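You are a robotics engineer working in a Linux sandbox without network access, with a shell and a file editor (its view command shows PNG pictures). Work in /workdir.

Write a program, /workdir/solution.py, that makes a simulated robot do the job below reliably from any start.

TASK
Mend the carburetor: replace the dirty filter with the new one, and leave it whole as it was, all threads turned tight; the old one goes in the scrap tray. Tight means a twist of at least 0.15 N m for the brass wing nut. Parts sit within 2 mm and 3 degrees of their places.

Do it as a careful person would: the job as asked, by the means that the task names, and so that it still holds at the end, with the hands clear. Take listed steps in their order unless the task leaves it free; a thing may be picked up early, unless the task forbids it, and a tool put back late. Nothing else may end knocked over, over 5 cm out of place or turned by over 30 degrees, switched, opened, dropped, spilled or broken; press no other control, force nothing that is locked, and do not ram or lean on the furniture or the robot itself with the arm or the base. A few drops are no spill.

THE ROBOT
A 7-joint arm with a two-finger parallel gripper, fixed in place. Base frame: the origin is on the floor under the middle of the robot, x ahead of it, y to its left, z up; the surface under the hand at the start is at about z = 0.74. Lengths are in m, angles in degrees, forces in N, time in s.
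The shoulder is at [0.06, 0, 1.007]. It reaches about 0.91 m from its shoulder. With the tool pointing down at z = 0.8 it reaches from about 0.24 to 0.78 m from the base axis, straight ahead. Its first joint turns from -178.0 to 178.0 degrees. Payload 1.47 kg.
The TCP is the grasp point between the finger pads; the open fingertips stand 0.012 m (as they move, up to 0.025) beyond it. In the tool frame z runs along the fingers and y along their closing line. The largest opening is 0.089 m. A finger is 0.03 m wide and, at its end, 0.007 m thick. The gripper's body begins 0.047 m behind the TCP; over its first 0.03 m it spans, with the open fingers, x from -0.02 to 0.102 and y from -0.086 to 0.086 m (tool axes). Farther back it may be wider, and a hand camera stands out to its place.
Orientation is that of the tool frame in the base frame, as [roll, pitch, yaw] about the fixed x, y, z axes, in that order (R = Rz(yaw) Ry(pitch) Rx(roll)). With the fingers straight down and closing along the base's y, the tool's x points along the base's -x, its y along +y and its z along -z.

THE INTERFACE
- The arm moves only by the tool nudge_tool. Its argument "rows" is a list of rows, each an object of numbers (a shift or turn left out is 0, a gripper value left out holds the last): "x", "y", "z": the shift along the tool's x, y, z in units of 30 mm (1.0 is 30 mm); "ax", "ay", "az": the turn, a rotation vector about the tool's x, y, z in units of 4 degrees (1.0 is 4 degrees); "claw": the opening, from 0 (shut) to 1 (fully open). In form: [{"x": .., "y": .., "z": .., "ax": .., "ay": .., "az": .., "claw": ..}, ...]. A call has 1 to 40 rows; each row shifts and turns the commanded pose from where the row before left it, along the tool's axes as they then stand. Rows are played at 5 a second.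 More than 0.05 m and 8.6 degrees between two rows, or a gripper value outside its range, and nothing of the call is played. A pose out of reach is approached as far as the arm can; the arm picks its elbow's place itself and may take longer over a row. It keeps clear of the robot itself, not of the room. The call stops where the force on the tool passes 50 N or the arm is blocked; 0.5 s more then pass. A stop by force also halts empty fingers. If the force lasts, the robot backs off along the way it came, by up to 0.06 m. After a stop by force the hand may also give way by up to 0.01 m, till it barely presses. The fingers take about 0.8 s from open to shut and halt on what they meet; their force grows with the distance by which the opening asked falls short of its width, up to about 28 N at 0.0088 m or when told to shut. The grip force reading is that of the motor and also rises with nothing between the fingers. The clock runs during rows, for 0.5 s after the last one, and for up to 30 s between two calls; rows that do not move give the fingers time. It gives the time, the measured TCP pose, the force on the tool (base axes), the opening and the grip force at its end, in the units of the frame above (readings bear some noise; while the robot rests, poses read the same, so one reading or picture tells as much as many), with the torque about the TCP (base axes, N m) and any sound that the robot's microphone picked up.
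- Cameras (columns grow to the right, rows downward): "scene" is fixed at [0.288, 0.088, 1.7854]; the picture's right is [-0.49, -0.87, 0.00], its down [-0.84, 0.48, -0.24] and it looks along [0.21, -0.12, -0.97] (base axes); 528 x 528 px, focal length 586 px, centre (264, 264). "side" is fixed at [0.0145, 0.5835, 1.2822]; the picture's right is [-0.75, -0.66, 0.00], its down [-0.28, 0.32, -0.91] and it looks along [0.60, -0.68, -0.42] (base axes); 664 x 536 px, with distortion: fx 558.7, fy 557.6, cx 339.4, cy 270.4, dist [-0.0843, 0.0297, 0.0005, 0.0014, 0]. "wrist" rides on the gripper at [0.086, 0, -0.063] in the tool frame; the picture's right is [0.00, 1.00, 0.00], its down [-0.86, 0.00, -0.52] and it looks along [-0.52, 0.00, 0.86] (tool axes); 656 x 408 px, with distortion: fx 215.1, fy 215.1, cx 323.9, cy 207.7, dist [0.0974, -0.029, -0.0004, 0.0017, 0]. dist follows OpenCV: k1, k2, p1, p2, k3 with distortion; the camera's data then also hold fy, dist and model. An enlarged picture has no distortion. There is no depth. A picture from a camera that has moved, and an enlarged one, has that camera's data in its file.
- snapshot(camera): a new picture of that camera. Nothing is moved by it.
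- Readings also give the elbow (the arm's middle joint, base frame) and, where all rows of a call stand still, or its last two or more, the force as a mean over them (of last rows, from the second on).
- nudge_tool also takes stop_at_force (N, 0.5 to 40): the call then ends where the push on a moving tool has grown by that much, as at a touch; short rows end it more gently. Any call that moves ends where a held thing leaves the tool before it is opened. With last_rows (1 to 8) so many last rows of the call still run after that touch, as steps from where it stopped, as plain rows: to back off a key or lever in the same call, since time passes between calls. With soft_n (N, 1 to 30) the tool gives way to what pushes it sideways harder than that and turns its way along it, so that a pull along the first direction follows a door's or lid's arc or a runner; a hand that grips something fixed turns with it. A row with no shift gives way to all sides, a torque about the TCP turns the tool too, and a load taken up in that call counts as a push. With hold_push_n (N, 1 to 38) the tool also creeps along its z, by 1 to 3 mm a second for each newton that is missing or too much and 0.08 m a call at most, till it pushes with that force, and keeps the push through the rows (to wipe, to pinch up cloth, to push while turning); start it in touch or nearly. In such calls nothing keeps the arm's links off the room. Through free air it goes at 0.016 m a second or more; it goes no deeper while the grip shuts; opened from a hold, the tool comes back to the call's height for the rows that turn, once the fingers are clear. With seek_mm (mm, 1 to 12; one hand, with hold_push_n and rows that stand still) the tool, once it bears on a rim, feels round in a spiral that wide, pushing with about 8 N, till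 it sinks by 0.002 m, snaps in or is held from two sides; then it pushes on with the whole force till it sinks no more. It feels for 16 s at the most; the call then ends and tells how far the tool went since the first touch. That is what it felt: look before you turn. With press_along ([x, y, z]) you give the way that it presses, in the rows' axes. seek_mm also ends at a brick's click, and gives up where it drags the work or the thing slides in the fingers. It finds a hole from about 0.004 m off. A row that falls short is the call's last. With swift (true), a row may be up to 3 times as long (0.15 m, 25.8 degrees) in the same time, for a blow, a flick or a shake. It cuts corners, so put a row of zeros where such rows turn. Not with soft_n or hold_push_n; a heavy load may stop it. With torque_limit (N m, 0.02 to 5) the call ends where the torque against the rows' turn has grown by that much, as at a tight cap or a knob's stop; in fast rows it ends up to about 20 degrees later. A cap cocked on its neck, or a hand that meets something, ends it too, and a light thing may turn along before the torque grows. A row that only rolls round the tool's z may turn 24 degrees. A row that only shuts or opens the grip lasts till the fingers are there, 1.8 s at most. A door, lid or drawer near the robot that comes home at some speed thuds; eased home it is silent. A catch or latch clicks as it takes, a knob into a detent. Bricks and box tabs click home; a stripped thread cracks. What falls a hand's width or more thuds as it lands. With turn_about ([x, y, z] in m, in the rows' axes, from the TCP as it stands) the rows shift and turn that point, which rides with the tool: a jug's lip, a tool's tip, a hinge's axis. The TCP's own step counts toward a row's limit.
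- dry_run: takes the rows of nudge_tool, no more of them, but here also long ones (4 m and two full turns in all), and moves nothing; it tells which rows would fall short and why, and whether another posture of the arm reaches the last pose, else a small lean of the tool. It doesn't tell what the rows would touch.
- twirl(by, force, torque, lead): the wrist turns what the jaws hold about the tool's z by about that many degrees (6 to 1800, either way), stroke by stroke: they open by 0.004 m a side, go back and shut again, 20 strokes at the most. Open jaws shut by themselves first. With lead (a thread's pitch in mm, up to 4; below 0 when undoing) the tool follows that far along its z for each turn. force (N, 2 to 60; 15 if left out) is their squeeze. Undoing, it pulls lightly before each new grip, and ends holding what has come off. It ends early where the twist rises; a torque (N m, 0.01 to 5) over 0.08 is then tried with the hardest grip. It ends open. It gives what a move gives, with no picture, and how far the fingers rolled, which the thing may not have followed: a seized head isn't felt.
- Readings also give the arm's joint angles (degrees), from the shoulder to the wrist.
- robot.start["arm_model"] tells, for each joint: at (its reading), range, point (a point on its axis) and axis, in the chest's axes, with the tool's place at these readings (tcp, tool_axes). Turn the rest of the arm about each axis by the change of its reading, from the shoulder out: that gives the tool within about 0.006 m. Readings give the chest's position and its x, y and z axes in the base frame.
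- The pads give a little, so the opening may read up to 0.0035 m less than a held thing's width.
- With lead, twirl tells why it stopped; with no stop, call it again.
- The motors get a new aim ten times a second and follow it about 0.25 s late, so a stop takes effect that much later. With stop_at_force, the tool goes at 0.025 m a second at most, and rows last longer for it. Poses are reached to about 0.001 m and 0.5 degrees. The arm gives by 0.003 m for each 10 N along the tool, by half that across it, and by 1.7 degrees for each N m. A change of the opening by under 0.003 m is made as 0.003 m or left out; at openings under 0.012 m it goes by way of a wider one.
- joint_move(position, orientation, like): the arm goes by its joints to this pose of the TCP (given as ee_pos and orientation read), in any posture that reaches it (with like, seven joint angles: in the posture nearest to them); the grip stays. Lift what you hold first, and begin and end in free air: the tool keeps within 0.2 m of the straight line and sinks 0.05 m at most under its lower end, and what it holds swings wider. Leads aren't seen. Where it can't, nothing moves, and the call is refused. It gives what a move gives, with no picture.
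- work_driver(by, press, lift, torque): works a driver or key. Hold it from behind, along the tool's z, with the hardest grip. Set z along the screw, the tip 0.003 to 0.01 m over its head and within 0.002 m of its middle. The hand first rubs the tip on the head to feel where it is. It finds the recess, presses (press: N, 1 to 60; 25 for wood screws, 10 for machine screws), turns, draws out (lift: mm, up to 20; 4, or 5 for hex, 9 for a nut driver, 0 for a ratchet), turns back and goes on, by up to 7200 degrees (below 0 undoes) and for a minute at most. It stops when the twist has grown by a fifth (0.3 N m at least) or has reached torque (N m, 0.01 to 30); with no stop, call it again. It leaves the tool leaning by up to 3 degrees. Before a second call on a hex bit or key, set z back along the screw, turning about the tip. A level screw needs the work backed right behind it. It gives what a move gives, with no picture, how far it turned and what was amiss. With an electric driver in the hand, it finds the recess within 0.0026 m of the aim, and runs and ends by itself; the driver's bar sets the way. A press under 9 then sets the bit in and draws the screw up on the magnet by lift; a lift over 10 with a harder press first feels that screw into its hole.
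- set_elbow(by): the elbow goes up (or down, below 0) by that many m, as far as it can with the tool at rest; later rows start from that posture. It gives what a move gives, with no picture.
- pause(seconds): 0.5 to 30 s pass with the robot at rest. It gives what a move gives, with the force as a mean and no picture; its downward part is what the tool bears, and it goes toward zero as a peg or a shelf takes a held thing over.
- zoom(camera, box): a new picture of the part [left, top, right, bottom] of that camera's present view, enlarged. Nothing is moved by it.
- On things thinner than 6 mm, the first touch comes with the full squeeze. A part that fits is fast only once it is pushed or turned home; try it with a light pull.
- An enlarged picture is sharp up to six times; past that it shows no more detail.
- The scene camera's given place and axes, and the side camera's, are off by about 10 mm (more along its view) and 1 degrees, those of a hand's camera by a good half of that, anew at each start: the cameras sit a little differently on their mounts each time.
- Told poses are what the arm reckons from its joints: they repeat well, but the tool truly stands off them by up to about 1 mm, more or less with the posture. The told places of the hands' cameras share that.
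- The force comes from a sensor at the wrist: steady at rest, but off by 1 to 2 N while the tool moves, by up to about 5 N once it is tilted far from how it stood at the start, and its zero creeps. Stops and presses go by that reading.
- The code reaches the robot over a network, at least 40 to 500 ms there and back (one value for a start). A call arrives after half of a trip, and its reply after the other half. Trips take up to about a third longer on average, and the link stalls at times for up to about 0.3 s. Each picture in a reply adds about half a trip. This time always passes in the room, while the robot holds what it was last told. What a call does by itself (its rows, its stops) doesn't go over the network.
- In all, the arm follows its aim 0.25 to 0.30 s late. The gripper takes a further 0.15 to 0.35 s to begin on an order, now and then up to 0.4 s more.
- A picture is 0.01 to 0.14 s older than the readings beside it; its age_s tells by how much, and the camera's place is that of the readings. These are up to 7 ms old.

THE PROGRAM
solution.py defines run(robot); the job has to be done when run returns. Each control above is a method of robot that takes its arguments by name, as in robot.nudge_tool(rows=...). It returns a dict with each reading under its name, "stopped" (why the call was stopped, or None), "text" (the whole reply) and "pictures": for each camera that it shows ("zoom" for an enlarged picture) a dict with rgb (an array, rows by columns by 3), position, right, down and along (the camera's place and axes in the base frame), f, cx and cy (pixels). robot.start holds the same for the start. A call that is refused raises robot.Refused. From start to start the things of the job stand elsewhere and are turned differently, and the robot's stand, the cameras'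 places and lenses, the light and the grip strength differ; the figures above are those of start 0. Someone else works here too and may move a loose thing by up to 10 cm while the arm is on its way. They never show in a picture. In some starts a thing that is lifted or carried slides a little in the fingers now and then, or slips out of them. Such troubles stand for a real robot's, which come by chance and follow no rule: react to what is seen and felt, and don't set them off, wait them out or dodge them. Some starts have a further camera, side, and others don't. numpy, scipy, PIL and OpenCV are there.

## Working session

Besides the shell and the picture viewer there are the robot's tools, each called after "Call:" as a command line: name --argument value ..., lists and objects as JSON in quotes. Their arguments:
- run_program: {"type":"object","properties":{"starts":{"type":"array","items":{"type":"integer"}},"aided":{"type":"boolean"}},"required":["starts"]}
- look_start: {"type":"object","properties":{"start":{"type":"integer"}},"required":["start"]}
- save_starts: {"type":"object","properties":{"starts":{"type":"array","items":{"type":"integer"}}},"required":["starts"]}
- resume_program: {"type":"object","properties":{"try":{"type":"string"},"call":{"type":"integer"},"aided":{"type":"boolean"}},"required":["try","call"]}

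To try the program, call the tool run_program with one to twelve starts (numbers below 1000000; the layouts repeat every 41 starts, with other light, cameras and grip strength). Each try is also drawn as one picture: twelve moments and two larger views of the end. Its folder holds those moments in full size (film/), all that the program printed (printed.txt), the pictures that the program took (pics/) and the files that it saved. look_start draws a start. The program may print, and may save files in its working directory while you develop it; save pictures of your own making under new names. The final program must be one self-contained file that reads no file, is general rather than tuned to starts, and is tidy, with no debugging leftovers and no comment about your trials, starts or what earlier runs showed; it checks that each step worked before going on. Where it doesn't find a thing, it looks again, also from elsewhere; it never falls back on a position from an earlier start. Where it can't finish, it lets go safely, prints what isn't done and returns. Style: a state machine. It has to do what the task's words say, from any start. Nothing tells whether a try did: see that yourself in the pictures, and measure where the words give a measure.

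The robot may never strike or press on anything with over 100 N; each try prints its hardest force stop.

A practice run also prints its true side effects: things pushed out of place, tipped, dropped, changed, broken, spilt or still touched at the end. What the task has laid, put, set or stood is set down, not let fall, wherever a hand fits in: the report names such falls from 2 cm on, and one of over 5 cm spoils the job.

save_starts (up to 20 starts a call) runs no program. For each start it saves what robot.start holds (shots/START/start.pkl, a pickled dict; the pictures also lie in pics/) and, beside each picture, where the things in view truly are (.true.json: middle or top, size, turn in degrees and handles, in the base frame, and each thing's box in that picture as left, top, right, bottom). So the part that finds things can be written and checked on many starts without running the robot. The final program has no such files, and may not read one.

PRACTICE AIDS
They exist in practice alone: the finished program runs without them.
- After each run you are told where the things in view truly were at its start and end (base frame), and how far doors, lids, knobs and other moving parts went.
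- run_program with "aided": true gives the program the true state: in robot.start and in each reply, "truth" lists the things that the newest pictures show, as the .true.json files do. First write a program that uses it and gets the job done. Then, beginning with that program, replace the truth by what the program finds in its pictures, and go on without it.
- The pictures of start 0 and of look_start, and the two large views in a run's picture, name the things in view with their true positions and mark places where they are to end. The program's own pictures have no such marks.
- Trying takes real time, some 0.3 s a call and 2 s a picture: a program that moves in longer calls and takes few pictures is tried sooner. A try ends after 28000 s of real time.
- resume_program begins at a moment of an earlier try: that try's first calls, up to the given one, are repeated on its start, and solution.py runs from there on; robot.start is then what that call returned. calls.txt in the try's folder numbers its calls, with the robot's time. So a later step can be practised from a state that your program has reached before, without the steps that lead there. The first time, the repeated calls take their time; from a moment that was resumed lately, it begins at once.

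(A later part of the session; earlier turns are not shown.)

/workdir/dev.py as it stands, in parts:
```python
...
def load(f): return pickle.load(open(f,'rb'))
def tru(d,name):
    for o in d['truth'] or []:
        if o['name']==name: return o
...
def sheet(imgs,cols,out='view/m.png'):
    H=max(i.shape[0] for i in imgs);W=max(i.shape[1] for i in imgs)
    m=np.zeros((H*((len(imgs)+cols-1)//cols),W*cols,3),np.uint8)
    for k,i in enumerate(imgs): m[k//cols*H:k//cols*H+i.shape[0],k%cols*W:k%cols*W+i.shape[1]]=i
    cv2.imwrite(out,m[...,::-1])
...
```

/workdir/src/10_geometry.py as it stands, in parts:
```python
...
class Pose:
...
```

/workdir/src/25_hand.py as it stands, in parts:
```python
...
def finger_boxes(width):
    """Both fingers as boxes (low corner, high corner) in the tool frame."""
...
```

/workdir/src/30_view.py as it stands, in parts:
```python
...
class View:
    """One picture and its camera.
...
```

```bash
cd /workdir && cat src/40_arm.py src/45_handler.py
```

```text
# ----------------------------------------------------------------------- arm

def row_between(before, after):
    step = before.inverse() @ after
    numbers = [*step.p / 0.03, *Rotation.from_matrix(step.R).as_rotvec(degrees=True) / 4]
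    return {key: float(n) for key, n in zip(("x", "y", "z", "ax", "ay", "az"), numbers) if abs(n) > 1e-6}


def line(start, target, step, turn_step=8):
    """Poses on the straight way to `target`, rolling the way that the last joint allows."""
    relative = start.R.T @ target.R
    lean = Rotation.from_matrix(swing(UP, relative[:, 2])).as_rotvec()
    roll = bearing((Rotation.from_rotvec(-lean).as_matrix() @ relative)[:, 0])
    if abs(roll) > 10:
        wrist = wrist_angle(start) + wrap(azimuth(target.p) - azimuth(start.p))
        roll = wrap(wrist + roll) - wrist
    count = np.ceil(max(np.linalg.norm(target.p - start.p) / step, 1e-9,
                        np.hypot(np.degrees(np.linalg.norm(lean)), roll) / turn_step))
    return [Pose(start.p + t * (target.p - start.p),
                 start.R @ Rotation.from_rotvec(t * lean).as_matrix() @ turn(UP, t * roll))
            for t in np.arange(1, count + 1) / count]


class Arm:
    """Cartesian moves, the gripper and the wrist camera. `aim` is the commanded pose."""

    def __init__(self, robot):
        self.robot = robot
        self.rest()
        self.aim = self.pose
        self.mount, self.tint = Pose(), 0.0
        self.lens = View(robot.snapshot(camera="wrist")["pictures"]["wrist"])
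        self.eye = self.pose.inverse() @ self.lens.told

    def note(self, reading):
        turned = Rotation.from_euler("xyz", reading["orientation"], degrees=True)
        self.pose = Pose(reading["ee_pos"], turned.as_matrix())
        self.width = reading["width"]
        self.force = np.array(reading["contact_force"])
        self.torque = np.array(reading["wrist_torque"])

    def rest(self, seconds=0.5):
        self.note(self.robot.pause(seconds=seconds))

    def unwind(self):
        """Go to a plain posture, high up, with the last joint in the middle of its range."""
        self.note(self.robot.joint_move(position=[0.45, 0, 1.15], orientation=[180, 0, 0],
                                        like=[0, 0, 0, 90, 0, 90, 0]))
        self.aim = self.pose

    def play(self, rows, **options):
        """Play rows; true if a touch or a twist that was asked for ended them."""
        reading = self.robot.nudge_tool(rows=rows, **options)
        self.note(reading)
        stopped = reading["stopped"]
        if stopped and "asked" not in stopped:
            self.aim = self.pose
            raise Setback(stopped)
        return bool(stopped)

    def follow(self, poses, **options):
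        """Go through the poses; true if the stop that `options` ask for came first."""
        for first in range(0, len(poses), 40):
            way = [self.aim] + poses[first:first + 40]
            if self.play([row_between(*pair) or {"x": 0.0} for pair in zip(way, way[1:])], **options):
                self.aim = self.pose
                if "stop_at_force" in options:
                    along = unit(way[-1].p - way[0].p)
                    self.aim = Pose(way[0].p + along * (along @ (self.pose.p - way[0].p)), way[0].R)
                return True
            self.aim = way[-1]
            if not self.pose.near(self.aim, 0.006, 4):
                self.aim = self.pose
                raise Setback("the arm fell short of its aim")
        return False

    def move(self, target, step=0.03):
        if not self.aim.near(target, 1e-5, 0.01):
            self.follow(line(self.aim, target, step))

    def feel(self, shift, force, step=0.002):
        """Shift the tool slowly; true if it met that force on the way."""
        return self.follow(line(self.aim, self.aim.shifted(shift), step), stop_at_force=force)

    def screw(self, axis, angle, step, pitch=0.0, **options):
        """Turn the tool anticlockwise about the upright line through `axis`, rising with `pitch`."""
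        pivot, poses = Pose(flat(axis)), []
        for part in np.linspace(0, angle, int(np.ceil(abs(angle) / step)) + 1)[1:]:
            poses.append(pivot @ Pose(UP * pitch * part / 360, turn(UP, part)) @ pivot.inverse() @ self.aim)
        return self.follow(poses, **options)

    def roll(self, angle):
        """Turn the tool briskly about its own axis, anticlockwise as seen from above."""
        count = int(np.ceil(abs(angle) / 24))
        self.aim = self.aim @ Pose(R=turn(UP, -angle))
        self.play([{"az": -angle / count / 4}] * count)

    def can_follow(self, targets):
        way = [self.aim]
        for target in targets:
            way += line(way[-1], target, 0.15, 25)
        rows = [row_between(*pair) or {"x": 0.0} for pair in zip(way, way[1:])]
        return len(rows) <= 40 and "would fall short" not in self.robot.dry_run(rows=rows)

    def settle(self):
        """In free air, take out what the arm stands off its aim."""
        target = self.aim
        for _ in range(3):
            if self.pose.near(target, 0.0005, 0.25):
                break
            twist = Rotation.from_matrix(self.pose.R @ target.R.T).as_rotvec()
            self.aim = target.twisted(0.6 * np.concatenate([self.pose.p - target.p, twist]))
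            self.move(target)

    def open(self, width):
        self.play([{"claw": float(np.clip(width / FULL_OPENING, 0, 1))}])

    def vantage(self, point, height, heading):
        """The tool pose from which the camera looks straight down on `point`."""
        R = hand_down(point, heading).R
        R = swing(R @ self.eye.axis, -UP) @ R
        return within_reach(Pose(point + UP * height - R @ self.eye.p, R))

    def look(self, point=None, radius=None):
        """A picture from the wrist: all of it, or enlarged to `radius` round `point`."""
        if point is None:
            picture = self.robot.snapshot(camera="wrist")["pictures"]["wrist"]
        else:
            lens = self.lens
            local = (self.pose @ self.eye @ self.mount).inverse().apply(point)
            half = np.clip(lens.focal[1] * radius / local[2] / lens.size[1], 0.085, 0.5) * lens.size
            middle = np.clip(local[:2] / local[2] * lens.focal + lens.centre, half, lens.size - half)
            box = [int(round(v)) for v in (*(middle - half), *(middle + half))]
            picture = self.robot.zoom(camera="wrist", box=box)["pictures"]["zoom"]
        return View(picture, self.mount, [(self.pose, *box) for box in finger_boxes(self.width)], self.tint)


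# ------------------------------------------------------------------ handling

class Handler:
    """Finds, picks and puts parts. `grip` is the held part's pose in the tool frame."""

    HOVER = 0.06

    def __init__(self, arm, bench):
        self.arm, self.bench = arm, bench
        self.held = self.grip = None

    # Moving about

    def raised(self, tool):
        """The pose, lifted until the hand and what it holds can pass over the carburetor."""
        points = list(hand_points(round(self.arm.width, 3)))
        if self.held:
            points.append(self.grip.apply(self.held.corners))
        lowest = tool.apply(np.vstack(points))[:, 2].min()
        return within_reach(tool.shifted(UP * max(0, self.bench.seat.p[2] + 0.047 - lowest)))

    def route(self, target):
        start = self.arm.aim
        if start.near(at_level(target, start), 0.02, 12):
            return [target]
        way = [self.raised(start)]
        way += [self.raised(plumbed(end)) for end in (start, target) if lean_of(end) > 35]
        return way + [self.raised(target), target]

    def travel(self, target):
        for pose in self.route(target):
            sinking = pose.p[2] < self.arm.aim.p[2] - 0.005 and pose is target
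            self.arm.move(pose, 0.02 if sinking else 0.03)

    def best(self, options, hover, skip=None):
        """Of the grips, the cheapest one that the hand can get to with room to spare."""
        ranked = []
        for option in options:
            tool, above = option.tool, hover(option.tool)
            wrist = wrist_angle(tool)
            if in_reach(tool) and in_reach(above) and abs(wrist) < 155 and lean_of(tool) < 76:
                effort = (abs(wrist) + abs(wrist - wrist_angle(self.arm.aim))) / 500
                ranked.append((option.cost + effort + lean_of(tool) / 60, option, above))
        ranked.sort(key=lambda entry: entry[0])
        chosen, least = None, np.inf
        for cost, option, above in ranked:
            if cost > least:
                break
            way = [option.tool, above] + line(above, self.raised(above), 0.04)
            gap = min(self.bench.clearance(pose, option.opening, skip) for pose in way)
            cost += 50 * max(0, 0.025 - gap)
            if gap > 0.006 and cost < least and (lean_of(above) < 35 or self.arm.can_follow(self.route(above))):
                chosen, least = option, cost
        if chosen is None:
            raise Setback("there is no room for the hand")
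        return chosen

    # Finding

    def close_up(self, part, point):
        """Bring the camera near the point, with a clear line of sight."""
        for height in np.arange(0.08 if part is NUT else 0.12, 0.3, 0.04):
            for side in (0, -60, 60, -120, 120):
                tool = within_reach(hand_down(point + UP * height, azimuth(point) + side))
                sight = np.linspace(point + UP * 0.01, tool.apply(self.arm.eye.p), 30)
                way = [tool] + line(tool, self.raised(tool), 0.04)
                if (self.bench.distance(sight, part).min() > 0.003
                        and min(self.bench.clearance(pose, self.arm.width) for pose in way) > 0.015):
                    return self.travel(tool)
        return self.travel(self.arm.vantage(point, 0.4, azimuth(point)))

    def sight(self, part, guess):
        """The part's pose, if a picture from here shows it about where it is guessed."""
        if part is NUT:
            middle = guess.apply(NUT.MIDDLE)
            view = self.arm.look(middle, 0.032)
            spots = brass_spots(view, np.linalg.norm(middle - view.camera.p))
            if not spots:
                return None
            centre, patch = max(spots, key=lambda spot: spot[1].sum())
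            floor = self.bench.hit(view.camera.p, view.ray(centre), NUT)[2]
            guesses = nut_poses(view, centre, patch, floor)[:12]
            guesses += [pose.shifted(view.ray(centre) * -0.006) for pose in guesses[:4]]
            pose, support = search(NUT, guesses, view, 0.0015, 0.0005, [0.003] * 3 + [0.2] * 3, keep=6)
        else:
            view = self.arm.look(guess.p, 0.095)
            guesses = [guess.shifted(UP * dz) for dz in (0, -0.006, 0.006)]
            pose, support = search(part, guesses, view, 0.02, 0.002, [0.006] * 3 + [0.1, 0.1, 0])
        return pose if support > SURE and shows_colour(part, pose, view) else None

    def leads(self, part, spot):
        """Likely poses of the part round `spot`, from a picture taken high above it."""
        bench = self.bench
        if part is NUT:
            view = self.arm.look(spot, 0.22)
            points = [bench.hit(view.camera.p, view.ray(centre), NUT)
                      for centre, _ in brass_spots(view, view.camera.p[2] - bench.height)]
            points = [p for p in points if bench.lookup(bench.card, p) > -0.005 and not any(
                other.distance(pose.inverse().apply(p)) < 0.002 and p[2] < pose.p[2] - 0.003
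                for other, pose in bench.parts.items() if other in (NEW, DIRTY))]
            yield from map(Pose, sorted(points, key=lambda p: np.linalg.norm(p - spot))[:3])
            return
        view = self.arm.look()
        ground, top = at_height(spot, bench.height), bench.seat.shifted(UP * -0.003 * (part is not COVER))
        leans = [turn(level(a), tilt) for tilt in (14, 26, 37, 47, 57, 68, 79, 90)
                 for a in np.linspace(0, 360, 8 + tilt // 5, False)]

        def free(points):
            return (bench.lookup(bench.card, points) > 0) & (bench.distance(points, part) > 0.004)

        for guesses, reach, allowed in (
                ([part.resting(np.eye(3), ground + UP * 0.002)], 0.4, free),
                ([Pose(top.p + UP * dz, R) for dz in (0, 0.012, 0.024) for R in [np.eye(3)] + leans[:23]], 0.06, None),
                ([part.resting(R, ground) for R in leans], 0.2, free)):
            pose, support = search(part, guesses, view, reach, 0.005, [0.015] * 3 + [0.2, 0.2, 0], allowed, 5)
            if support > 0.4 and shows_colour(part, pose, view):
                yield pose

    def locate(self, part):
        """Find the part: close to where it was last, else from places all round the job."""
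        bench = self.bench
        last = bench.parts.get(part)
        pose = None
        if last:
            if not (np.linalg.norm(flat(self.arm.aim.p - last.p)) < 0.07 and lean_of(self.arm.aim) < 25
                    and 0.03 < self.arm.aim.p[2] - last.p[2] < 0.15):
                self.close_up(part, last.p)
            pose = self.sight(part, last)
        pose = pose or self.hunt(part, at_height((last or bench.seat).p, bench.height))
        bench.parts[part] = pose
        return pose

    def hunt(self, part, first):
        bench = self.bench
        bench.parts.pop(part, None)
        ahead = azimuth(bench.seat.p)
        around = [at_height(bench.seat.p, bench.height) + radius * level(ahead + angle)
                  for radius, angle in ((0.22, 180), (0.25, 100), (0.25, -100), (0.12, 0), (0.45, 115), (0.45, -115))]
        for spot in [first] + sorted(around, key=lambda p: np.linalg.norm(p - first)):
            tool = self.arm.vantage(spot, 0.42, azimuth(spot))
            self.travel(tool)
            for lead in self.leads(part, spot):
                self.close_up(part, lead.p)
                pose = self.sight(part, lead)
                if pose:
                    return pose
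        raise Setback(f"the {part.name} is nowhere to be seen")

    # Taking and putting

    def measure_grip(self, reach=0.012):
        """See where the held part sits in the fingers now."""
        part, arm = self.held, self.arm
        if arm.width < 0.005:
            raise Setback(f"the {part.name} is not in the hand")
        expected = arm.pose @ self.grip
        if part is NUT:
            view = arm.look(expected.apply(NUT.MIDDLE) + arm.pose.axis * 0.002, 0.024)
            spins, reach, step, sway = (0, -8, 8, -16, 16), reach / 2, 0.0006, [0.002] * 3 + [0.05, 0.05, 0.1]
        else:
            view = arm.look(expected.p, 0.085) if part is COVER else arm.look()
            spins, step, sway = (0,), 0.0012, [0.004] * 3 + [0.05, 0.05, 0]
        guesses = [Pose(expected.p + arm.pose.axis * slide, turn(arm.pose.axis, spin) @ expected.R)
                   for slide in (0, -0.003, 0.003, 0.006, 0.009) for spin in spins]
        pose, support = search(part, guesses, view, reach, step, sway)
        if support < SURE - 0.05:
            raise Setback(f"the {part.name} does not show in the hand")
        grip = arm.pose.inverse() @ pose
        self.grip = Pose(grip.p, swing(grip.axis, -UP) @ grip.R) if lean_of(grip) < 2 else grip

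    def pick(self, part):
        arm, bench = self.arm, self.bench
        pose, fresh = bench.parts.get(part) or self.locate(part), False
        for _ in range(5):
            if pose.tilt < (8 if part is NUT else 2.5):
                pose = Pose(pose.p, swing(pose.axis, UP) @ pose.R)
            grip = self.best(nut_grips(pose) if part is NUT else ring_grips(part, pose),
                             lambda tool: backed(tool, self.HOVER), part)
            hover = backed(grip.tool, self.HOVER)
            if fresh and arm.aim.near(hover, 0.01, 17):
                break
            arm.open(grip.opening)
            self.travel(hover)
            pose, fresh = self.sight(part, pose), True
            if pose is None:
                pose, fresh = self.hunt(part, at_height(grip.tool.p, bench.height)), False
            bench.parts[part] = pose
        else:
            raise Setback(f"the {part.name} does not stay where it was seen")
        arm.move(hover)
        arm.settle()
        to_floor = part is NUT and pose.tilt > 20
        touched = arm.feel(grip.tool.axis * (self.HOVER - 0.008), 5, 0.004)
        touched = touched or arm.feel(grip.tool.axis * (0.008 + 0.003 * to_floor), 3, 0.001)
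        if touched:
            short = (grip.tool.p - arm.pose.p) @ grip.tool.axis
            if short > 0.004:
                raise Setback(f"the fingers met something on the way to the {part.name}")
            arm.move(backed(arm.aim, 0.0008))
        arm.open(0)
        if abs(arm.width - grip.width) > 0.006:
            raise Setback(f"the fingers missed the {part.name}")
        self.take(part)

    def take(self, part):
        """Count the part as held, check that by sight and lift it clear."""
        arm, bench = self.arm, self.bench
        pose = bench.parts[part]
        self.held, self.grip = part, arm.pose.inverse() @ pose
        try:
            self.measure_grip()
        except Setback:
            self.held = None
            raise
        del bench.parts[part]
        overlap = 0.085 + np.abs(part.corners[:, 0]).max() - bench.off_axis(pose.p)
        under = overlap > 0 and pose.p[2] < bench.seat.p[2] - 0.06
        shifts = [UP * 0.005, unit(flat(pose.p - bench.seat.p)) * overlap] * int(under) + [UP * 0.03]
        for shift in shifts:
            if arm.feel(shift, 18, 0.004):
                raise Setback(f"the {part.name} is stuck")

    def holding_at(self, point, heading, slack=0):
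        """The tool pose that stands the held part on `point`, upright within `slack` degrees."""
        R = hand_down(point, heading).R
        axis = R @ self.grip.axis
        R = turn(np.cross(axis, UP), max(0, angle_between(axis, UP) - slack)) @ R
        return self.held.resting(R @ self.grip.R, point) @ self.grip.inverse()

    def choose_stance(self, points, rise):
        """Where, with which heading and how nearly upright the held part can be put."""
        slacks = (0,) if lean_of(self.grip) < 10 else (0, 10, 20, 30, 45, 60, 90)
        stances = {}
        for rank, point in enumerate(points):
            for heading in range(0, 360, 15):
                for slack in slacks:
                    cost = 0.1 * rank + slack / 20 + (slack > 30) * 3
                    option = Grip(self.holding_at(point, heading, slack), self.arm.width + 0.02, None, cost)
                    stances[option] = point, heading, slack
        return stances[self.best(stances, lambda tool: tool.shifted(UP * rise))]

    def lower(self, point, heading, slack, rise, beyond=0.004):
        """Bring the held part down on `point` until it touches; how far above it that is."""
        arm = self.arm
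        self.travel(self.holding_at(point + UP * rise, heading, slack))
        if lean_of(arm.aim) < 35:
            arm.settle()
            self.measure_grip()
            arm.move(self.holding_at(point + UP * rise, heading, slack))
            arm.settle()
        if rise <= 0.012 or not arm.feel(UP * (0.012 - rise), 4, 0.004):
            arm.feel(UP * -(min(rise, 0.012) + beyond), 3, 0.001)
        return (arm.pose @ self.grip).apply(self.held.corners)[:, 2].min() - point[2]

    def release(self):
        arm = self.arm
        if self.held:
            self.bench.parts[self.held] = arm.pose @ self.grip
        self.held = None
        if arm.width > 0.003:
            arm.open(arm.width + 0.016)
        arm.feel(-arm.aim.axis * 0.025, 15, 0.005)
        arm.move(within_reach(arm.aim.shifted(UP * 0.04)))

    def park(self):
        """Stand the held part on a free place of the bench."""
        spots = self.bench.spots(self.held)
        if not len(spots):
            raise Setback("there is no free place on the bench")
        choice = spots[:1] if lean_of(self.grip) < 10 else spots[:60:10]
        point, heading, slack = self.choose_stance(choice, self.HOVER)
        if self.lower(point, heading, slack, self.HOVER) > 0.012:
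            self.bench.rule_out(point)
            raise Setback("something lies on the place that was chosen")
        self.release()

    def recover(self):
        """After a setback: note what is still held and draw the hand back."""
        arm = self.arm
        arm.rest(1.0)
        if self.held and arm.width < 0.005:
            self.bench.parts[self.held] = arm.pose @ self.grip
            self.held = None
        if self.held:
            arm.feel(UP * 0.02, 18, 0.004)
        else:
            self.release()
```

```bash
cd /workdir && cat src/50_job.py; cat src/debug.py 2>/dev/null || cat debug.py; cat dev.py
```

```text
# ------------------------------------------------------------- state machine

class Job:
    """Each state is a method that returns the name of the next one."""

    STEPS = {"find_carburetor": "finding the carburetor",
             "map_bench": "finding the tray and the new filter",
             "unscrew": "undoing the wing nut",
             "park_nut": "putting the wing nut aside",
             "park_cover": "taking the cover off",
             "scrap_dirty": "putting the dirty filter in the scrap tray",
             "fit_filter": "fitting the new filter",
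             "fit_cover": "putting the cover back",
             "start_nut": "starting the wing nut on its stud",
             "tighten": "tightening the wing nut",
             "inspect": "the final check"}
    VISITS = 10
    TIGHT = 0.26

    def __init__(self, robot):
        self.robot, self.arm = robot, Arm(robot)
        self.bench = self.hands = None
        self.visits = Counter()
        self.set_down = set()
        self.twist = 0.0

    def run(self):
        state, trouble = "find_carburetor", "it did not hold"
        while state:
            self.visits[state] += 1
            if self.visits[state] > self.VISITS:
                return self.give_up(state, trouble)
            try:
                state = getattr(self, state)()
            except (Setback, self.robot.Refused) as setback:
                trouble = str(setback)
                print(f"While {self.STEPS[state]}: {trouble}")
                self.attempt(self.hands.recover if self.hands else self.arm.unwind)
        self.attempt(self.withdraw)
        print(f"Done: the new filter is in and the wing nut is tight ({self.twist:.2f} N m).")

    def attempt(self, action):
        try:
            action()
        except (Setback, self.robot.Refused) as setback:
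            print(f"Also: {setback}")

    def withdraw(self):
        self.arm.move(self.hands.raised(self.arm.aim))
        self.hands.travel(hand_down(at_height(0.45 * level(azimuth(self.arm.aim.p)), 1.1), azimuth(self.arm.aim.p)))

    def give_up(self, state, trouble):
        if self.hands:
            for _ in range(3):
                if self.hands.held:
                    self.attempt(self.hands.park)
            self.attempt(self.withdraw)
        steps = list(self.STEPS)
        print(f"Stopped: {trouble}. Not done:", "; ".join(self.STEPS[s] for s in steps[steps.index(state):]))

    # Getting to know the place

    def find_carburetor(self):
        """Find the air cleaner, calibrate the camera on it and feel how high it is."""
        arm = self.arm
        arm.unwind()
        arm.mount, arm.tint = Pose(), 0.0
        arm.open(FULL_OPENING)
        side = (0, -35, 35)[(self.visits["find_carburetor"] - 1) % 3]
        spot = at_height(0.52 * level(side), 0.74)
        arm.move(arm.vantage(spot, 0.54, side))
        view = arm.look()
        height, width = view.rgb.shape[:2]
        arm.tint = view.tint = np.median(view.hue()[height // 4:height * 3 // 5, width // 5:-width // 5], (0, 1))
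        guesses = [Pose(spot + UP * (COVER_ABOVE_BENCH + dz)) for dz in (0, -0.015, 0.015)]
        rough, support = search(CLEANER, guesses, view, 0.5, 0.004, [0.01] * 3 + [0] * 3)
        if support < 0.25:
            raise Setback("the air cleaner is not in the picture")
        arm.move(arm.vantage(rough.p, 0.32, azimuth(rough.p)))
        rough, support = search(CLEANER, [rough.shifted(UP * dz) for dz in (0, -0.01, 0.01, -0.02, 0.02)],
                                arm.look(rough.p, 0.12), 0.03, 0.003, [0.01] * 3 + [0] * 3)
        if support < SURE:
            raise Setback("what was seen is not the air cleaner")

        views, ahead = [], azimuth(rough.p)
        for above, side, inward, sideways in ((0.115, 0, 0.03, 0.04), (0.115, -60, 0.02, -0.04), (0.115, -135, 0, 0),
                                              (0.075, -90, 0, 0), (0.075, 0, 0, 0), (0.075, 90, 0, 0), (0.115, 135, 0, 0)):
            point = rough.p + UP * above - inward * level(ahead) + sideways * level(ahead + 90)
            arm.move(within_reach(hand_down(point, ahead + side)))
            views.append(arm.look(rough.p, 0.095))
        arm.mount, seat = calibrate(views, rough)

        arm.move(hand_down(seat.p + UP * 0.09 - 0.05 * level(ahead), ahead + 90))
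        arm.open(0)
        if arm.feel(UP * -0.048, 4, 0.004) or not arm.feel(UP * -0.035, 3, 0.001):
            raise Setback("the cover is not at the height at which it was seen")
        error = UP * (arm.pose.p[2] - tip_reach(0) - seat.p[2])
        arm.mount = arm.mount.shifted((arm.pose @ arm.eye).R.T @ error)
        arm.move(arm.aim.shifted(UP * 0.08))
        self.bench = Bench(seat.shifted(error))
        self.hands = Handler(arm, self.bench)
        return "map_bench"

    def map_bench(self):
        arm, bench = self.arm, self.bench
        ahead = azimuth(bench.seat.p) + (0, -30, 30)[(self.visits["map_bench"] - 1) % 3]
        spot = at_height(bench.seat.p - 0.14 * level(ahead), bench.height)
        self.hands.travel(arm.vantage(spot, 0.56, azimuth(spot)))
        arm.open(FULL_OPENING)
        view = arm.look()
        bench.chart(view)
        if not bench.find_tray(view):
            raise Setback("the scrap tray is not in the picture")
        pose, support = search(NEW, [NEW.resting(np.eye(3), spot)], view, 0.6, 0.004, [0.005] * 3 + [0] * 3)
        bench.parts[NEW] = pose if support > SURE else self.hands.hunt(NEW, spot)
        return "unscrew"

    # The thread

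    def grip_on_stud(self, first, last):
        """Take the nut on the stud with the hand turned between these sides; false if it is not there."""
        arm, bench = self.arm, self.bench
        nut = self.hands.locate(NUT)
        if not bench.sits(NUT, (NUT_SEAT + STUD_TOP) / 2, 0.008, 0.003, 12):
            return False
        ahead, middle = azimuth(bench.seat.p), (first + last) / 2
        heading = ahead + middle + wrap(bearing(nut.R[:, 0]) - ahead - middle, 180)
        tool = hand_down(at_height(bench.seat.p, self.gripping_height(nut.p[2])), heading)
        arm.open(0.05)
        self.hands.travel(tool.shifted(UP * 0.035))
        arm.settle()
        if arm.feel(UP * -0.035, 5, 0.004):
            raise Setback("the fingers met something on the way to the wing nut")
        self.shut_on_nut()
        return True

    def gripping_height(self, base):
        return max(base, self.bench.seat.p[2] + NUT_SEAT) + 0.0015 + tip_reach(0.0127)

    def shut_on_nut(self):
        self.arm.settle()
        self.arm.open(0)
        if not 0.009 < self.arm.width < 0.019:
            raise Setback("the fingers missed the wing nut")

    def regrip(self, angle, base):
        """Let go, roll back by half a turn and take the nut again, whose base is at this height."""
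        arm, seat = self.arm, self.bench.seat
        arm.open(0.05)
        arm.roll(angle)
        arm.move(hand_down(at_height(seat.p, self.gripping_height(base)), bearing(arm.aim.R[:, 0])))
        self.shut_on_nut()

    def thread_holds(self):
        """Pull lightly; if the nut comes along it is left lifted."""
        start = self.arm.aim
        held = self.arm.feel(UP * 0.004, 4, 0.001)
        if held:
            self.arm.move(start)
        return held

    def unscrew(self):
        arm, bench = self.arm, self.bench
        if self.hands.held or not self.grip_on_stud(-110, 70):
            return "park_nut"
        base = max(bench.parts[NUT].p[2], bench.seat.p[2] + NUT_SEAT)
        arm.screw(bench.seat.p, 30, 3)
        for _ in range(30):
            angle = 110 + wrist_angle(arm.aim)
            arm.screw(bench.seat.p, angle, 8, PITCH)
            base += PITCH * angle / 360
            if base > bench.seat.p[2] + NUT_SEAT + 0.003 and not self.thread_holds():
                bench.parts[NUT] = arm.pose @ Pose(UP * (tip_reach(0.0127) + 0.0015), turn([1, 0, 0], 180))
                self.hands.take(NUT)
                return "park_nut"
            self.regrip(-180, min(base, bench.seat.p[2] + STUD_TOP))
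        raise Setback("the wing nut does not come off")

    def start_nut(self):
        arm, bench, hands = self.arm, self.bench, self.hands
        if not hands.held:
            if NUT not in bench.parts or bench.off_axis(bench.parts[NUT].p) < 0.02:
                hands.locate(NUT)
                if bench.sits(NUT, (NUT_SEAT + STUD_TOP) / 2, 0.008, 0.002, 5):
                    return "tighten"
            hands.pick(NUT)
        if lean_of(hands.grip) > 8 or arm.width > 0.02:
            hands.park()
            hands.locate(NUT)
            return "start_nut"
        point = bench.seat.p + UP * (STUD_TOP - 0.0015)
        if abs(hands.lower(point, azimuth(point) + 140, 0, 0.01, 0.003)) > 0.003:
            raise Setback("the wing nut does not meet the stud")
        arm.move(arm.aim.shifted(UP * -0.001))
        axis = (arm.aim @ hands.grip).p
        if arm.screw(axis, -250, 6, PITCH, torque_limit=0.1):
            arm.screw(axis, 60, 6, PITCH)
            raise Setback("the wing nut binds on the stud")
        arm.move(arm.aim.shifted(UP * 0.0007))
        if not self.thread_holds():
            raise Setback("the thread has not caught")
        hands.release()
        return "tighten"

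    def tighten(self):
        arm, bench = self.arm, self.bench
        if not self.grip_on_stud(-70, 110):
            return "start_nut"
        base = bench.parts[NUT].p[2]
        for _ in range(30):
            angle, idle = wrist_angle(arm.aim) - 110, arm.torque[2]
            slow = base < bench.seat.p[2] + NUT_SEAT + 0.002
            if arm.screw(bench.seat.p, angle, 4 if slow else 8, PITCH * (not slow), torque_limit=0.08):
                break
            base += PITCH * angle / 360
            self.regrip(180, base)
        else:
            raise Setback("the wing nut does not get tight")
        for _ in range(20):
            arm.screw(bench.seat.p, -2, 2)
            self.twist = arm.torque[2] - idle
            if self.twist > self.TIGHT:
                break
        self.hands.release()
        if self.twist <= self.TIGHT:
            return "tighten"
        self.hands.locate(NUT)
        if not bench.sits(NUT, NUT_SEAT, 0.0025, 0.002, 4):
            print("The wing nut is tight but not down on the cover.")
            return "unscrew"
        return "inspect"

    # Moving the parts

    def in_place(self, part, test):
        """Look whether the part is as `test` wants it; if not, have it in the hand."""
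        if self.hands.held is not part:
            self.hands.locate(part)
            if test():
                return True
            self.hands.pick(part)
        return False

    def park_nut(self):
        if self.in_place(NUT, lambda: self.bench.stands_free(NUT) and self.bench.off_axis(self.bench.parts[NUT].p) > 0.09):
            return "park_cover"
        self.hands.park()
        return "park_nut"

    def park_cover(self):
        if self.in_place(COVER, lambda: self.bench.stands_free(COVER)):
            return "scrap_dirty"
        self.hands.park()
        return "park_cover"

    def scrap_dirty(self):
        arm, bench, hands = self.arm, self.bench, self.hands
        if self.in_place(DIRTY, lambda: DIRTY in self.set_down and bench.lies_in_tray(DIRTY)):
            return "fit_filter"
        self.set_down.discard(DIRTY)
        for _ in range(3):
            tray = bench.tray
            point, heading, slack = hands.choose_stance([tray.p + UP * TRAY_FLOOR], hands.HOVER)
            hands.travel(hands.holding_at(point + UP * 0.11, heading, slack))
            bench.find_tray(arm.look())
            if np.linalg.norm(bench.tray.p - tray.p) < 0.01:
                break
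        if hands.lower(point, heading, slack, 0.045) > 0.012:
            raise Setback("the dirty filter does not go into the tray")
        hands.release()
        self.set_down.add(DIRTY)
        return "scrap_dirty"

    def seat(self, point, rise, play):
        """Lower the held part home on the carburetor, feeling round for its seat."""
        arm, hands = self.arm, self.hands
        _, heading, _ = hands.choose_stance([point], rise)
        for offset in [np.zeros(3)] + [0.0012 * level(a) for a in (0, 180, 90, 270)]:
            if hands.lower(point + offset, heading, 0, rise) < play:
                return hands.release()
        raise Setback(f"the {hands.held.name} does not go home")

    def fit_filter(self):
        if self.in_place(NEW, lambda: self.bench.sits(NEW, FILTER_SEAT, 0.0025)):
            return "fit_cover"
        self.seat(self.bench.seat.p + UP * (FILTER_SEAT - 0.045), 0.016, 0.0025)
        return "fit_filter"

    def fit_cover(self):
        if self.in_place(COVER, lambda: self.bench.sits(COVER, 0, 0.002)):
            return "start_nut"
        self.seat(self.bench.seat.p + UP * -0.007, 0.034, 0.002)
        return "fit_cover"

    def inspect(self):
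        bench = self.bench
        self.hands.close_up(DIRTY, bench.tray.p)
        bench.find_tray(self.arm.look())
        self.hands.locate(DIRTY)
        if not bench.lies_in_tray(DIRTY):
            return "scrap_dirty"
        return None


def run(robot):
    Job(robot).run()


# ---- development hooks (not part of the final program)
import pickle, time as _time, traceback
np.set_printoptions(precision=1,suppress=True,linewidth=200)
_LOG=open('log.txt','w'); _T={'truth':None,'t':0,'n':0,'calls':0}
def log(*a): print('%3d %4.0f'%(_T['calls'],_T['t']),*a,file=_LOG,flush=True)
_NAMES={'wing nut':('brass wing nut',0.0085),'cover':('air cleaner cover',0.003),'air cleaner':('air cleaner cover',0.003),'dirty filter':('dirty filter',-0.0225),'new filter':('new filter',-0.0225)}
def _err(part,pose):
    if pose is None: return 'None'
    s='%s tilt %.1f yaw %.0f'%(pose.p*1000,pose.tilt,bearing(pose.R[:,0]))
    for o in _T['truth'] or []:
        if o['name']==_NAMES[part.name][0]: s+=' | err %s ttilt %s'%((pose.apply(UP*_NAMES[part.name][1])-o['centre'])*1000,o['tilt'])
    return s
class _Robot:
    def __init__(s,r): s.r=r; s.Refused=r.Refused; s.start=r.start
    def __getattr__(s,k):
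        f=getattr(s.r,k)
        def g(**kw):
            q=f(**kw); _T['calls']+=1; _T['t']=q.get('t',_T['t'])
            if k in('zoom','snapshot'): _T['truth']=q.get('truth')
            if 'heard' in q: log('   heard',q['heard'])
            if q.get('stopped'): log('   stop',q['stopped'][15:50],np.array(q['ee_pos'])*1000,'F',q['contact_force'],'T',q['wrist_torque'][2])
            return q
        return g
_search=search
def search(shape,guesses,view,reach,step,sway,allowed=None,keep=3):
    t=_time.time(); r=_search(shape,guesses,view,reach,step,sway,allowed,keep)
    if shape is not CLEANER or r[1]<0.45: log('  search',shape.name,len(guesses),reach,'sup %.2f'%r[1],_err(shape,r[0]),'(%.1fs)'%(_time.time()-t))
    return r
def _wrap(cls,name,fmt=None):
    f=getattr(cls,name)
    def g(self,*a,**k):
        if fmt is None: log(name.upper() if cls is Job else ' '+name,*[getattr(x,'name','') for x in a])
        try: r=f(self,*a,**k)
        except Setback as e:
            if cls is Job and name in Job.STEPS: log('!! SETBACK',e)
            raise
        if fmt: log(' '+name,fmt(self,a,r))
        return r
    setattr(cls,name,g)
for _n in Job.STEPS: _wrap(Job,_n)
for _n in ('pick','hunt','park','recover'): _wrap(Handler,_n)
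_wrap(Handler,'lower',lambda s,a,r:'%s head %.0f slack %d -> %.1f mm F %s'%(a[0]*1000,a[1],a[2],r*1000,s.arm.force))
_wrap(Handler,'measure_grip',lambda s,a,r:'%s lean %.1f w %.1f'%(s.grip.p*1000,lean_of(s.grip),s.arm.width*1000))
_wrap(Bench,'find_tray',lambda s,a,r:'%s %s'%(r,s.tray and (s.tray.p*1000,round(bearing(s.tray.R[:,0])))))
_look=Arm.look
def _l(self,*a):
    v=_look(self,*a); _T['n']+=1
    pickle.dump(dict(v=v.__dict__|{'told':(v.told.p,v.told.R),'camera':(v.camera.p,v.camera.R),'fingers':None},pos=self.pose.p,R=self.pose.R,w=self.width,truth=_T['truth']),open('v%03d.pkl'%_T['calls'],'wb'))
    return v
Arm.look=_l
_run=run
def run(robot):
    j=Job(_Robot(robot))
    try: j.run()
    except Exception: log(traceback.format_exc()); print(traceback.format_exc()[-600:])
    if j.bench: log('seat',j.bench.seat.p*1000,'mount',j.arm.mount.p*1000,'twist',j.twist)
import glob,pickle,sys,time
for f in sorted(glob.glob('/workdir/src/[0-4]*.py')): exec(compile(open(f).read(),f,'exec'))
np.set_printoptions(precision=2,suppress=True,linewidth=200)
def load(f): return pickle.load(open(f,'rb'))
def tru(d,name):
    for o in d['truth'] or []:
        if o['name']==name: return o
def overlay(shape,pose,view,img=None,s=2,col=(0,255,0)):
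    img=cv2.resize(view.rgb,None,fx=s,fy=s,interpolation=cv2.INTER_CUBIC) if img is None else img
    _,uv,_=model_edges(shape,pose,view)
    for u in uv: cv2.circle(img,tuple(np.round((u+0.5)*s-0.5).astype(int)),1,col,-1)
    return img
def sheet(imgs,cols,out='view/m.png'):
    H=max(i.shape[0] for i in imgs);W=max(i.shape[1] for i in imgs)
    m=np.zeros((H*((len(imgs)+cols-1)//cols),W*cols,3),np.uint8)
    for k,i in enumerate(imgs): m[k//cols*H:k//cols*H+i.shape[0],k%cols*W:k%cols*W+i.shape[1]]=i
    cv2.imwrite(out,m[...,::-1])
def mountstr(m): return '%s mm %s deg'%(m.p*1000,np.degrees(Rotation.from_matrix(m.R).as_rotvec()))
M=pickle.load(open('/workdir/mounts.pkl','rb'))
def getview(f):
    d=load(f); m=M[f.rsplit('/',1)[0]]; tool=Pose(d['pos'],d['R'])
    return View(d['p'],Pose(*m[:2]),[(tool,a,b) for a,b in finger_boxes(d['w'])]),d,tool
def koff(f):
    r=f.rsplit('/',1)[0]; c=tru(load(sorted(glob.glob(r+'/*_cal.pkl'))[0]),'air cleaner cover')['centre']
    return flat(M[r][2]-c)
```

```bash
cd /workdir && cat runs/014_start4/log.txt | cut -c1-170 | grep -v "stop " | head -130; ls runs/014_start4/*.pkl | wc -l
```

```text
  2    1 FIND_CARBURETOR
 27   47 MAP_BENCH
 30   52  find_tray True (array([ 640. , -136.8,  740.1]), 0)
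 30   52   search new filter 1 0.6 sup 0.70 [526.7 327.5 783.9] tilt 0.0 yaw 0 | err [-0.3 -1.5 -0.6] ttilt 0 (0.3s)
 30   52 UNSCREW
 32   55   search wing nut 16 0.0015 sup 0.64 [640.  119.  901.5] tilt 1.3 yaw -90 | err [ 0.1 -0.8  5. ] ttilt 0 (0.2s)
 40   68 !! SETBACK the fingers missed the wing nut
 40   68  recover
 43   73 UNSCREW
 44   73   search wing nut 16 0.0015 sup 0.64 [640.2 118.9 896.2] tilt 0.9 yaw 90 | err [ 0.2 -1.  -0.3] ttilt 0 (0.2s)
135  247   search wing nut 25 0.006 sup 0.50 [642.1 116.5 903.9] tilt 0.6 yaw 109 | err [ 1.1 -2.4 -1.6] ttilt 0 (0.4s)
135  247  measure_grip [-1.5  0.7 28.2] lean 0.0 w 12.7
136  250 PARK_NUT
136  250  park
140  255   search wing nut 25 0.006 sup 0.54 [460.8  98.9 800.9] tilt 0.3 yaw 48 | err [ 0.7 -1.1 -0.6] ttilt 0 (0.4s)
140  255  measure_grip [-1.3  1.1 27.5] lean 0.0 w 12.7
143  263  lower [460.   99.2 740.1] head 60 slack 0 -> -0.8 mm F [0.8 0.2 0.2]
146  268 PARK_NUT
147  268   search wing nut 16 0.0015 sup 0.59 [460.3  99.8 740.3] tilt 1.1 yaw 47 | err [ 0.2 -0.3 -0.2] ttilt 0 (0.2s)
147  268 PARK_COVER
150  273   search cover 3 0.02 sup 0.66 [640.  119.2 884.4] tilt 0.2 yaw 0 | err [ 0.  -0.8  1.4] ttilt 0 (0.1s)
150  273  pick cover
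153  277   search cover 3 0.02 sup 0.60 [640.1 119.3 884.1] tilt 0.1 yaw -0 | err [ 0.1 -0.7  1.1] ttilt 0 (0.1s)
161  288   search cover 5 0.012 sup 0.54 [640.4 118.9 883.4] tilt 0.2 yaw 0 | err [ 0.4 -1.1  0.4] ttilt 0 (0.2s)
161  288  measure_grip [-0.3  0.5 27. ] lean 0.0 w 41.6
162  291  park
169  300   search cover 5 0.012 sup 0.64 [420.2 -80.7 807.2] tilt 0.2 yaw -30 | err [ 0.2 -0.6  0.2] ttilt 0 (0.2s)
169  300  measure_grip [-0.2  0.2 26.7] lean 0.0 w 41.6
175  310  lower [420.  -80.8 740.1] head 345 slack 0 -> 0.6 mm F [ 0.5  0.3 -1.9]
178  314 PARK_COVER
179  314   search cover 3 0.02 sup 0.64 [419.6 -80.8 747.9] tilt 0.2 yaw -30 | err [-0.4  0.2  0.9] ttilt 0 (0.1s)
179  314 SCRAP_DIRTY
182  319   search dirty filter 3 0.02 sup 0.48 [640.  119.2 880.7] tilt 1.4 yaw 0 | err [-0.5 -0.7  0.2] ttilt 0 (0.1s)
182  319  pick dirty filter
186  324   search dirty filter 3 0.02 sup 0.49 [640.4 119.3 880. ] tilt 0.2 yaw -0 | err [ 0.3 -0.7 -0.5] ttilt 0 (0.1s)
194  336   search dirty filter 5 0.012 sup 0.46 [641.  119.2 879.8] tilt 0.3 yaw -0 | err [ 0.  -0.7 -0.7] ttilt 0 (0.2s)
194  336  measure_grip [ 0.5 61.3  0.5] lean 0.0 w 18.5
199  344  find_tray True (array([ 640. , -140.8,  740.1]), 0)
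204  349   search dirty filter 5 0.012 sup 0.45 [ 640.8 -136.6  828.3] tilt 0.4 yaw -60 | err [-0.3 -0.4 -0.2] ttilt 1 (0.2s)
204  349  measure_grip [ 0.6 60.5  6.9] lean 0.0 w 18.5
210  359  lower [ 640.  -136.8  744.1] head 315 slack 0 -> -0.8 mm F [0.2 0.4 0. ]
213  363 SCRAP_DIRTY
214  363   search dirty filter 3 0.02 sup 0.48 [ 640.6 -136.7  789.5] tilt 0.2 yaw -60 | err [-0.4 -0.7  1. ] ttilt 0 (0.1s)
214  363 FIT_FILTER
218  370   search new filter 3 0.02 sup 0.65 [526.6 327.6 785.4] tilt 0.3 yaw 0 | err [-0.5 -1.3  0.9] ttilt 0 (0.1s)
218  370  pick new filter
223  376   search new filter 3 0.02 sup 0.11 [546.2 307.9 784.8] tilt 1.3 yaw -0 | err [-23.3   4.    0.3] ttilt 0 (0.1s)
223  376  hunt new filter 
226  380   search new filter 1 0.4 sup 0.69 [570.9 302.9 787.1] tilt 4.3 yaw -0 | err [-0.5 -2.1  2.6] ttilt 0 (0.2s)
229  383   search new filter 3 0.02 sup 0.65 [570.1 302.5 785.4] tilt 0.2 yaw 0 | err [ 0.1 -1.4  0.9] ttilt 0 (0.1s)
234  388   search new filter 3 0.02 sup 0.62 [570.2 302.2 784.9] tilt 0.1 yaw 0 | err [ 0.2 -1.8  0.4] ttilt 0 (0.1s)
242  400   search new filter 5 0.012 sup 0.51 [571.1 302.3 784.6] tilt 0.2 yaw 0 | err [ 0.1 -1.7 -0.9] ttilt 0 (0.2s)
242  400  measure_grip [ 0.4 60.8  0.4] lean 0.0 w 18.7
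249  410   search new filter 5 0.012 sup 0.54 [639.9 119.1 896. ] tilt 0.3 yaw -15 | err [ 0.  -1.8 -0.5] ttilt 1 (0.2s)
249  410  measure_grip [ 0.3 61.1  0.8] lean 0.0 w 18.7
255  419  lower [640.  119.2 835.1] head 15 slack 0 -> -1.2 mm F [0.2 0.  0.4]
258  423 FIT_FILTER
259  423   search new filter 3 0.02 sup 0.57 [640.6 120.1 880. ] tilt 0.1 yaw -15 | err [-0.4 -0.8 -0.5] ttilt 0 (0.1s)
259  423 FIT_COVER
263  429   search cover 3 0.02 sup 0.66 [420.  -80.7 747.6] tilt 0.2 yaw -30 | err [0.  0.3 0.6] ttilt 0 (0.1s)
263  429  pick cover
266  432   search cover 3 0.02 sup 0.66 [419.7 -80.6 747.6] tilt 0.2 yaw -30 | err [-0.3  0.4  0.6] ttilt 0 (0.1s)
274  443   search cover 5 0.012 sup 0.62 [419.9 -80.5 747.5] tilt 0.2 yaw -30 | err [-0.1 -0.5  0.5] ttilt 0 (0.1s)
274  443  measure_grip [-0.2  0.2 26.3] lean 0.0 w 41.6
282  454   search cover 5 0.012 sup 0.57 [640.  119.5 916.2] tilt 0.5 yaw 0 | err [-0.  -0.5  0.2] ttilt 0 (0.2s)
282  454  measure_grip [-0.2  0.4 26.7] lean 0.0 w 41.6
288  464  lower [640.  119.2 876.1] head 15 slack 0 -> -0.1 mm F [ 0.5  0.3 -1.6]
291  468 FIT_COVER
292  468   search cover 3 0.02 sup 0.61 [640.4 119.3 883.9] tilt 0.1 yaw -0 | err [-0.6 -0.7  0.9] ttilt 0 (0.1s)
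292  468 START_NUT
292  468  pick wing nut
296  474   search wing nut 16 0.0015 sup 0.57 [460.2  99.8 740.3] tilt 0.5 yaw 48 | err [ 0.2 -0.2 -0.2] ttilt 0 (0.2s)
304  485   search wing nut 25 0.006 sup 0.61 [460.9  98.9 739.8] tilt 0.5 yaw 47 | err [-0.2 -1.2 -0.7] ttilt 0 (0.3s)
304  485  measure_grip [ 0.1  0.7 27.5] lean 0.0 w 12.7
312  497   search wing nut 25 0.006 sup 0.49 [642.7 117.7 910.7] tilt 1.1 yaw 151 | err [ 3.5 -2.3 -2.8] ttilt 0 (0.3s)
312  497  measure_grip [-3.8  0.4 30. ] lean 0.0 w 12.7
315  503  lower [640.  119.2 902.6] head 152 slack 0 -> -1.6 mm F [ 0.2 -0.2  1.9]
320  516 !! SETBACK the thread has not caught
320  516  recover
322  519 START_NUT
329  531   search wing nut 25 0.006 sup 0.50 [637.9 119.9 914.4] tilt 0.4 yaw 151 | err [ 1.9 -2.  -1.1] ttilt 0 (0.3s)
329  531  measure_grip [-1.7  0.  28.5] lean 0.0 w 12.7
334  538  lower [640.  119.2 902.6] head 152 slack 0 -> -1.1 mm F [-0.3  0.2 -1.4]
343  556 TIGHTEN
344  556   search wing nut 16 0.0015 sup 0.42 [640.2 120.2 899.6] tilt 1.4 yaw 58 | err [ 0.2  0.4 -1.9] ttilt 0 (0.2s)
434  752   search wing nut 16 0.0015 sup 0.62 [640.3 119.  896.6] tilt 0.1 yaw -91 | err [ 0.3 -1.1  0.1] ttilt 0 (0.2s)
434  752 INSPECT
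437  758  find_tray True (array([ 640. , -140.8,  740.1]), 0)
438  758   search dirty filter 3 0.02 sup 0.54 [ 640.2 -137.5  788.7] tilt 0.6 yaw -60 | err [-0.9 -1.4  0.2] ttilt 0 (0.1s)
440  763 seat [640.  119.2 883.1] mount [-2.1 -2.3 13.9] twist 0.29000000000000004
47
```

```bash
cd /workdir && cat >> dev.py <<'EOF'
def rv(f):
    """a view saved by debug.py"""
    d=load(f); v=View.__new__(View); v.__dict__.update(d['v']); v.told=Pose(*v.told); v.camera=Pose(*v.camera); tool=Pose(d['pos'],d['R'])
    v.fingers=[(tool,a,b) for a,b in finger_boxes(d['w'])]; v._slopes=None
    return v,d,tool
def truenut(d):
    o=tru(d,'brass wing nut'); return o
EOF
cat > t10.py <<'EOF'
from dev import *
ims=[]
for n in (135,140,304,312,329,344):
    v,d,tool=rv('runs/014_start4/v%03d.pkl'%n); o=truenut(d); print(n,o,v.size,v.focal)
    ims.append(v.rgb)
sheet(ims,2)
EOF
python3 t10.py
```

```text
135 {'name': 'brass wing nut', 'centre': [0.641, 0.119, 0.914], 'size': [0.034, 0.013, 0.017], 'yaw': -71.0, 'tilt': 0, 'foot_top_z': [0.905, 0.922]} [656 412] [882.7 882.7]
140 {'name': 'brass wing nut', 'centre': [0.46, 0.1, 0.81], 'size': [0.034, 0.013, 0.017], 'yaw': -133.0, 'tilt': 0, 'foot_top_z': [0.801, 0.819]} [656 412] [904.8 904.8]
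304 {'name': 'brass wing nut', 'centre': [0.461, 0.1, 0.749], 'size': [0.034, 0.013, 0.017], 'yaw': -133.0, 'tilt': 0, 'foot_top_z': [0.74, 0.757]} [656 412] [882.7 882.7]
312 {'name': 'brass wing nut', 'centre': [0.639, 0.12, 0.922], 'size': [0.034, 0.013, 0.017], 'yaw': -29.0, 'tilt': 0, 'foot_top_z': [0.914, 0.931]} [656 412] [888.5 888.5]
329 {'name': 'brass wing nut', 'centre': [0.636, 0.122, 0.924], 'size': [0.034, 0.013, 0.017], 'yaw': -29.0, 'tilt': 0, 'foot_top_z': [0.916, 0.933]} [656 412] [921.8 921.8]
344 {'name': 'brass wing nut', 'centre': [0.64, 0.12, 0.91], 'size': [0.034, 0.013, 0.017], 'yaw': 68.0, 'tilt': 0, 'foot_top_z': [0.901, 0.918]} [656 412] [1017.8 1017.8]
```

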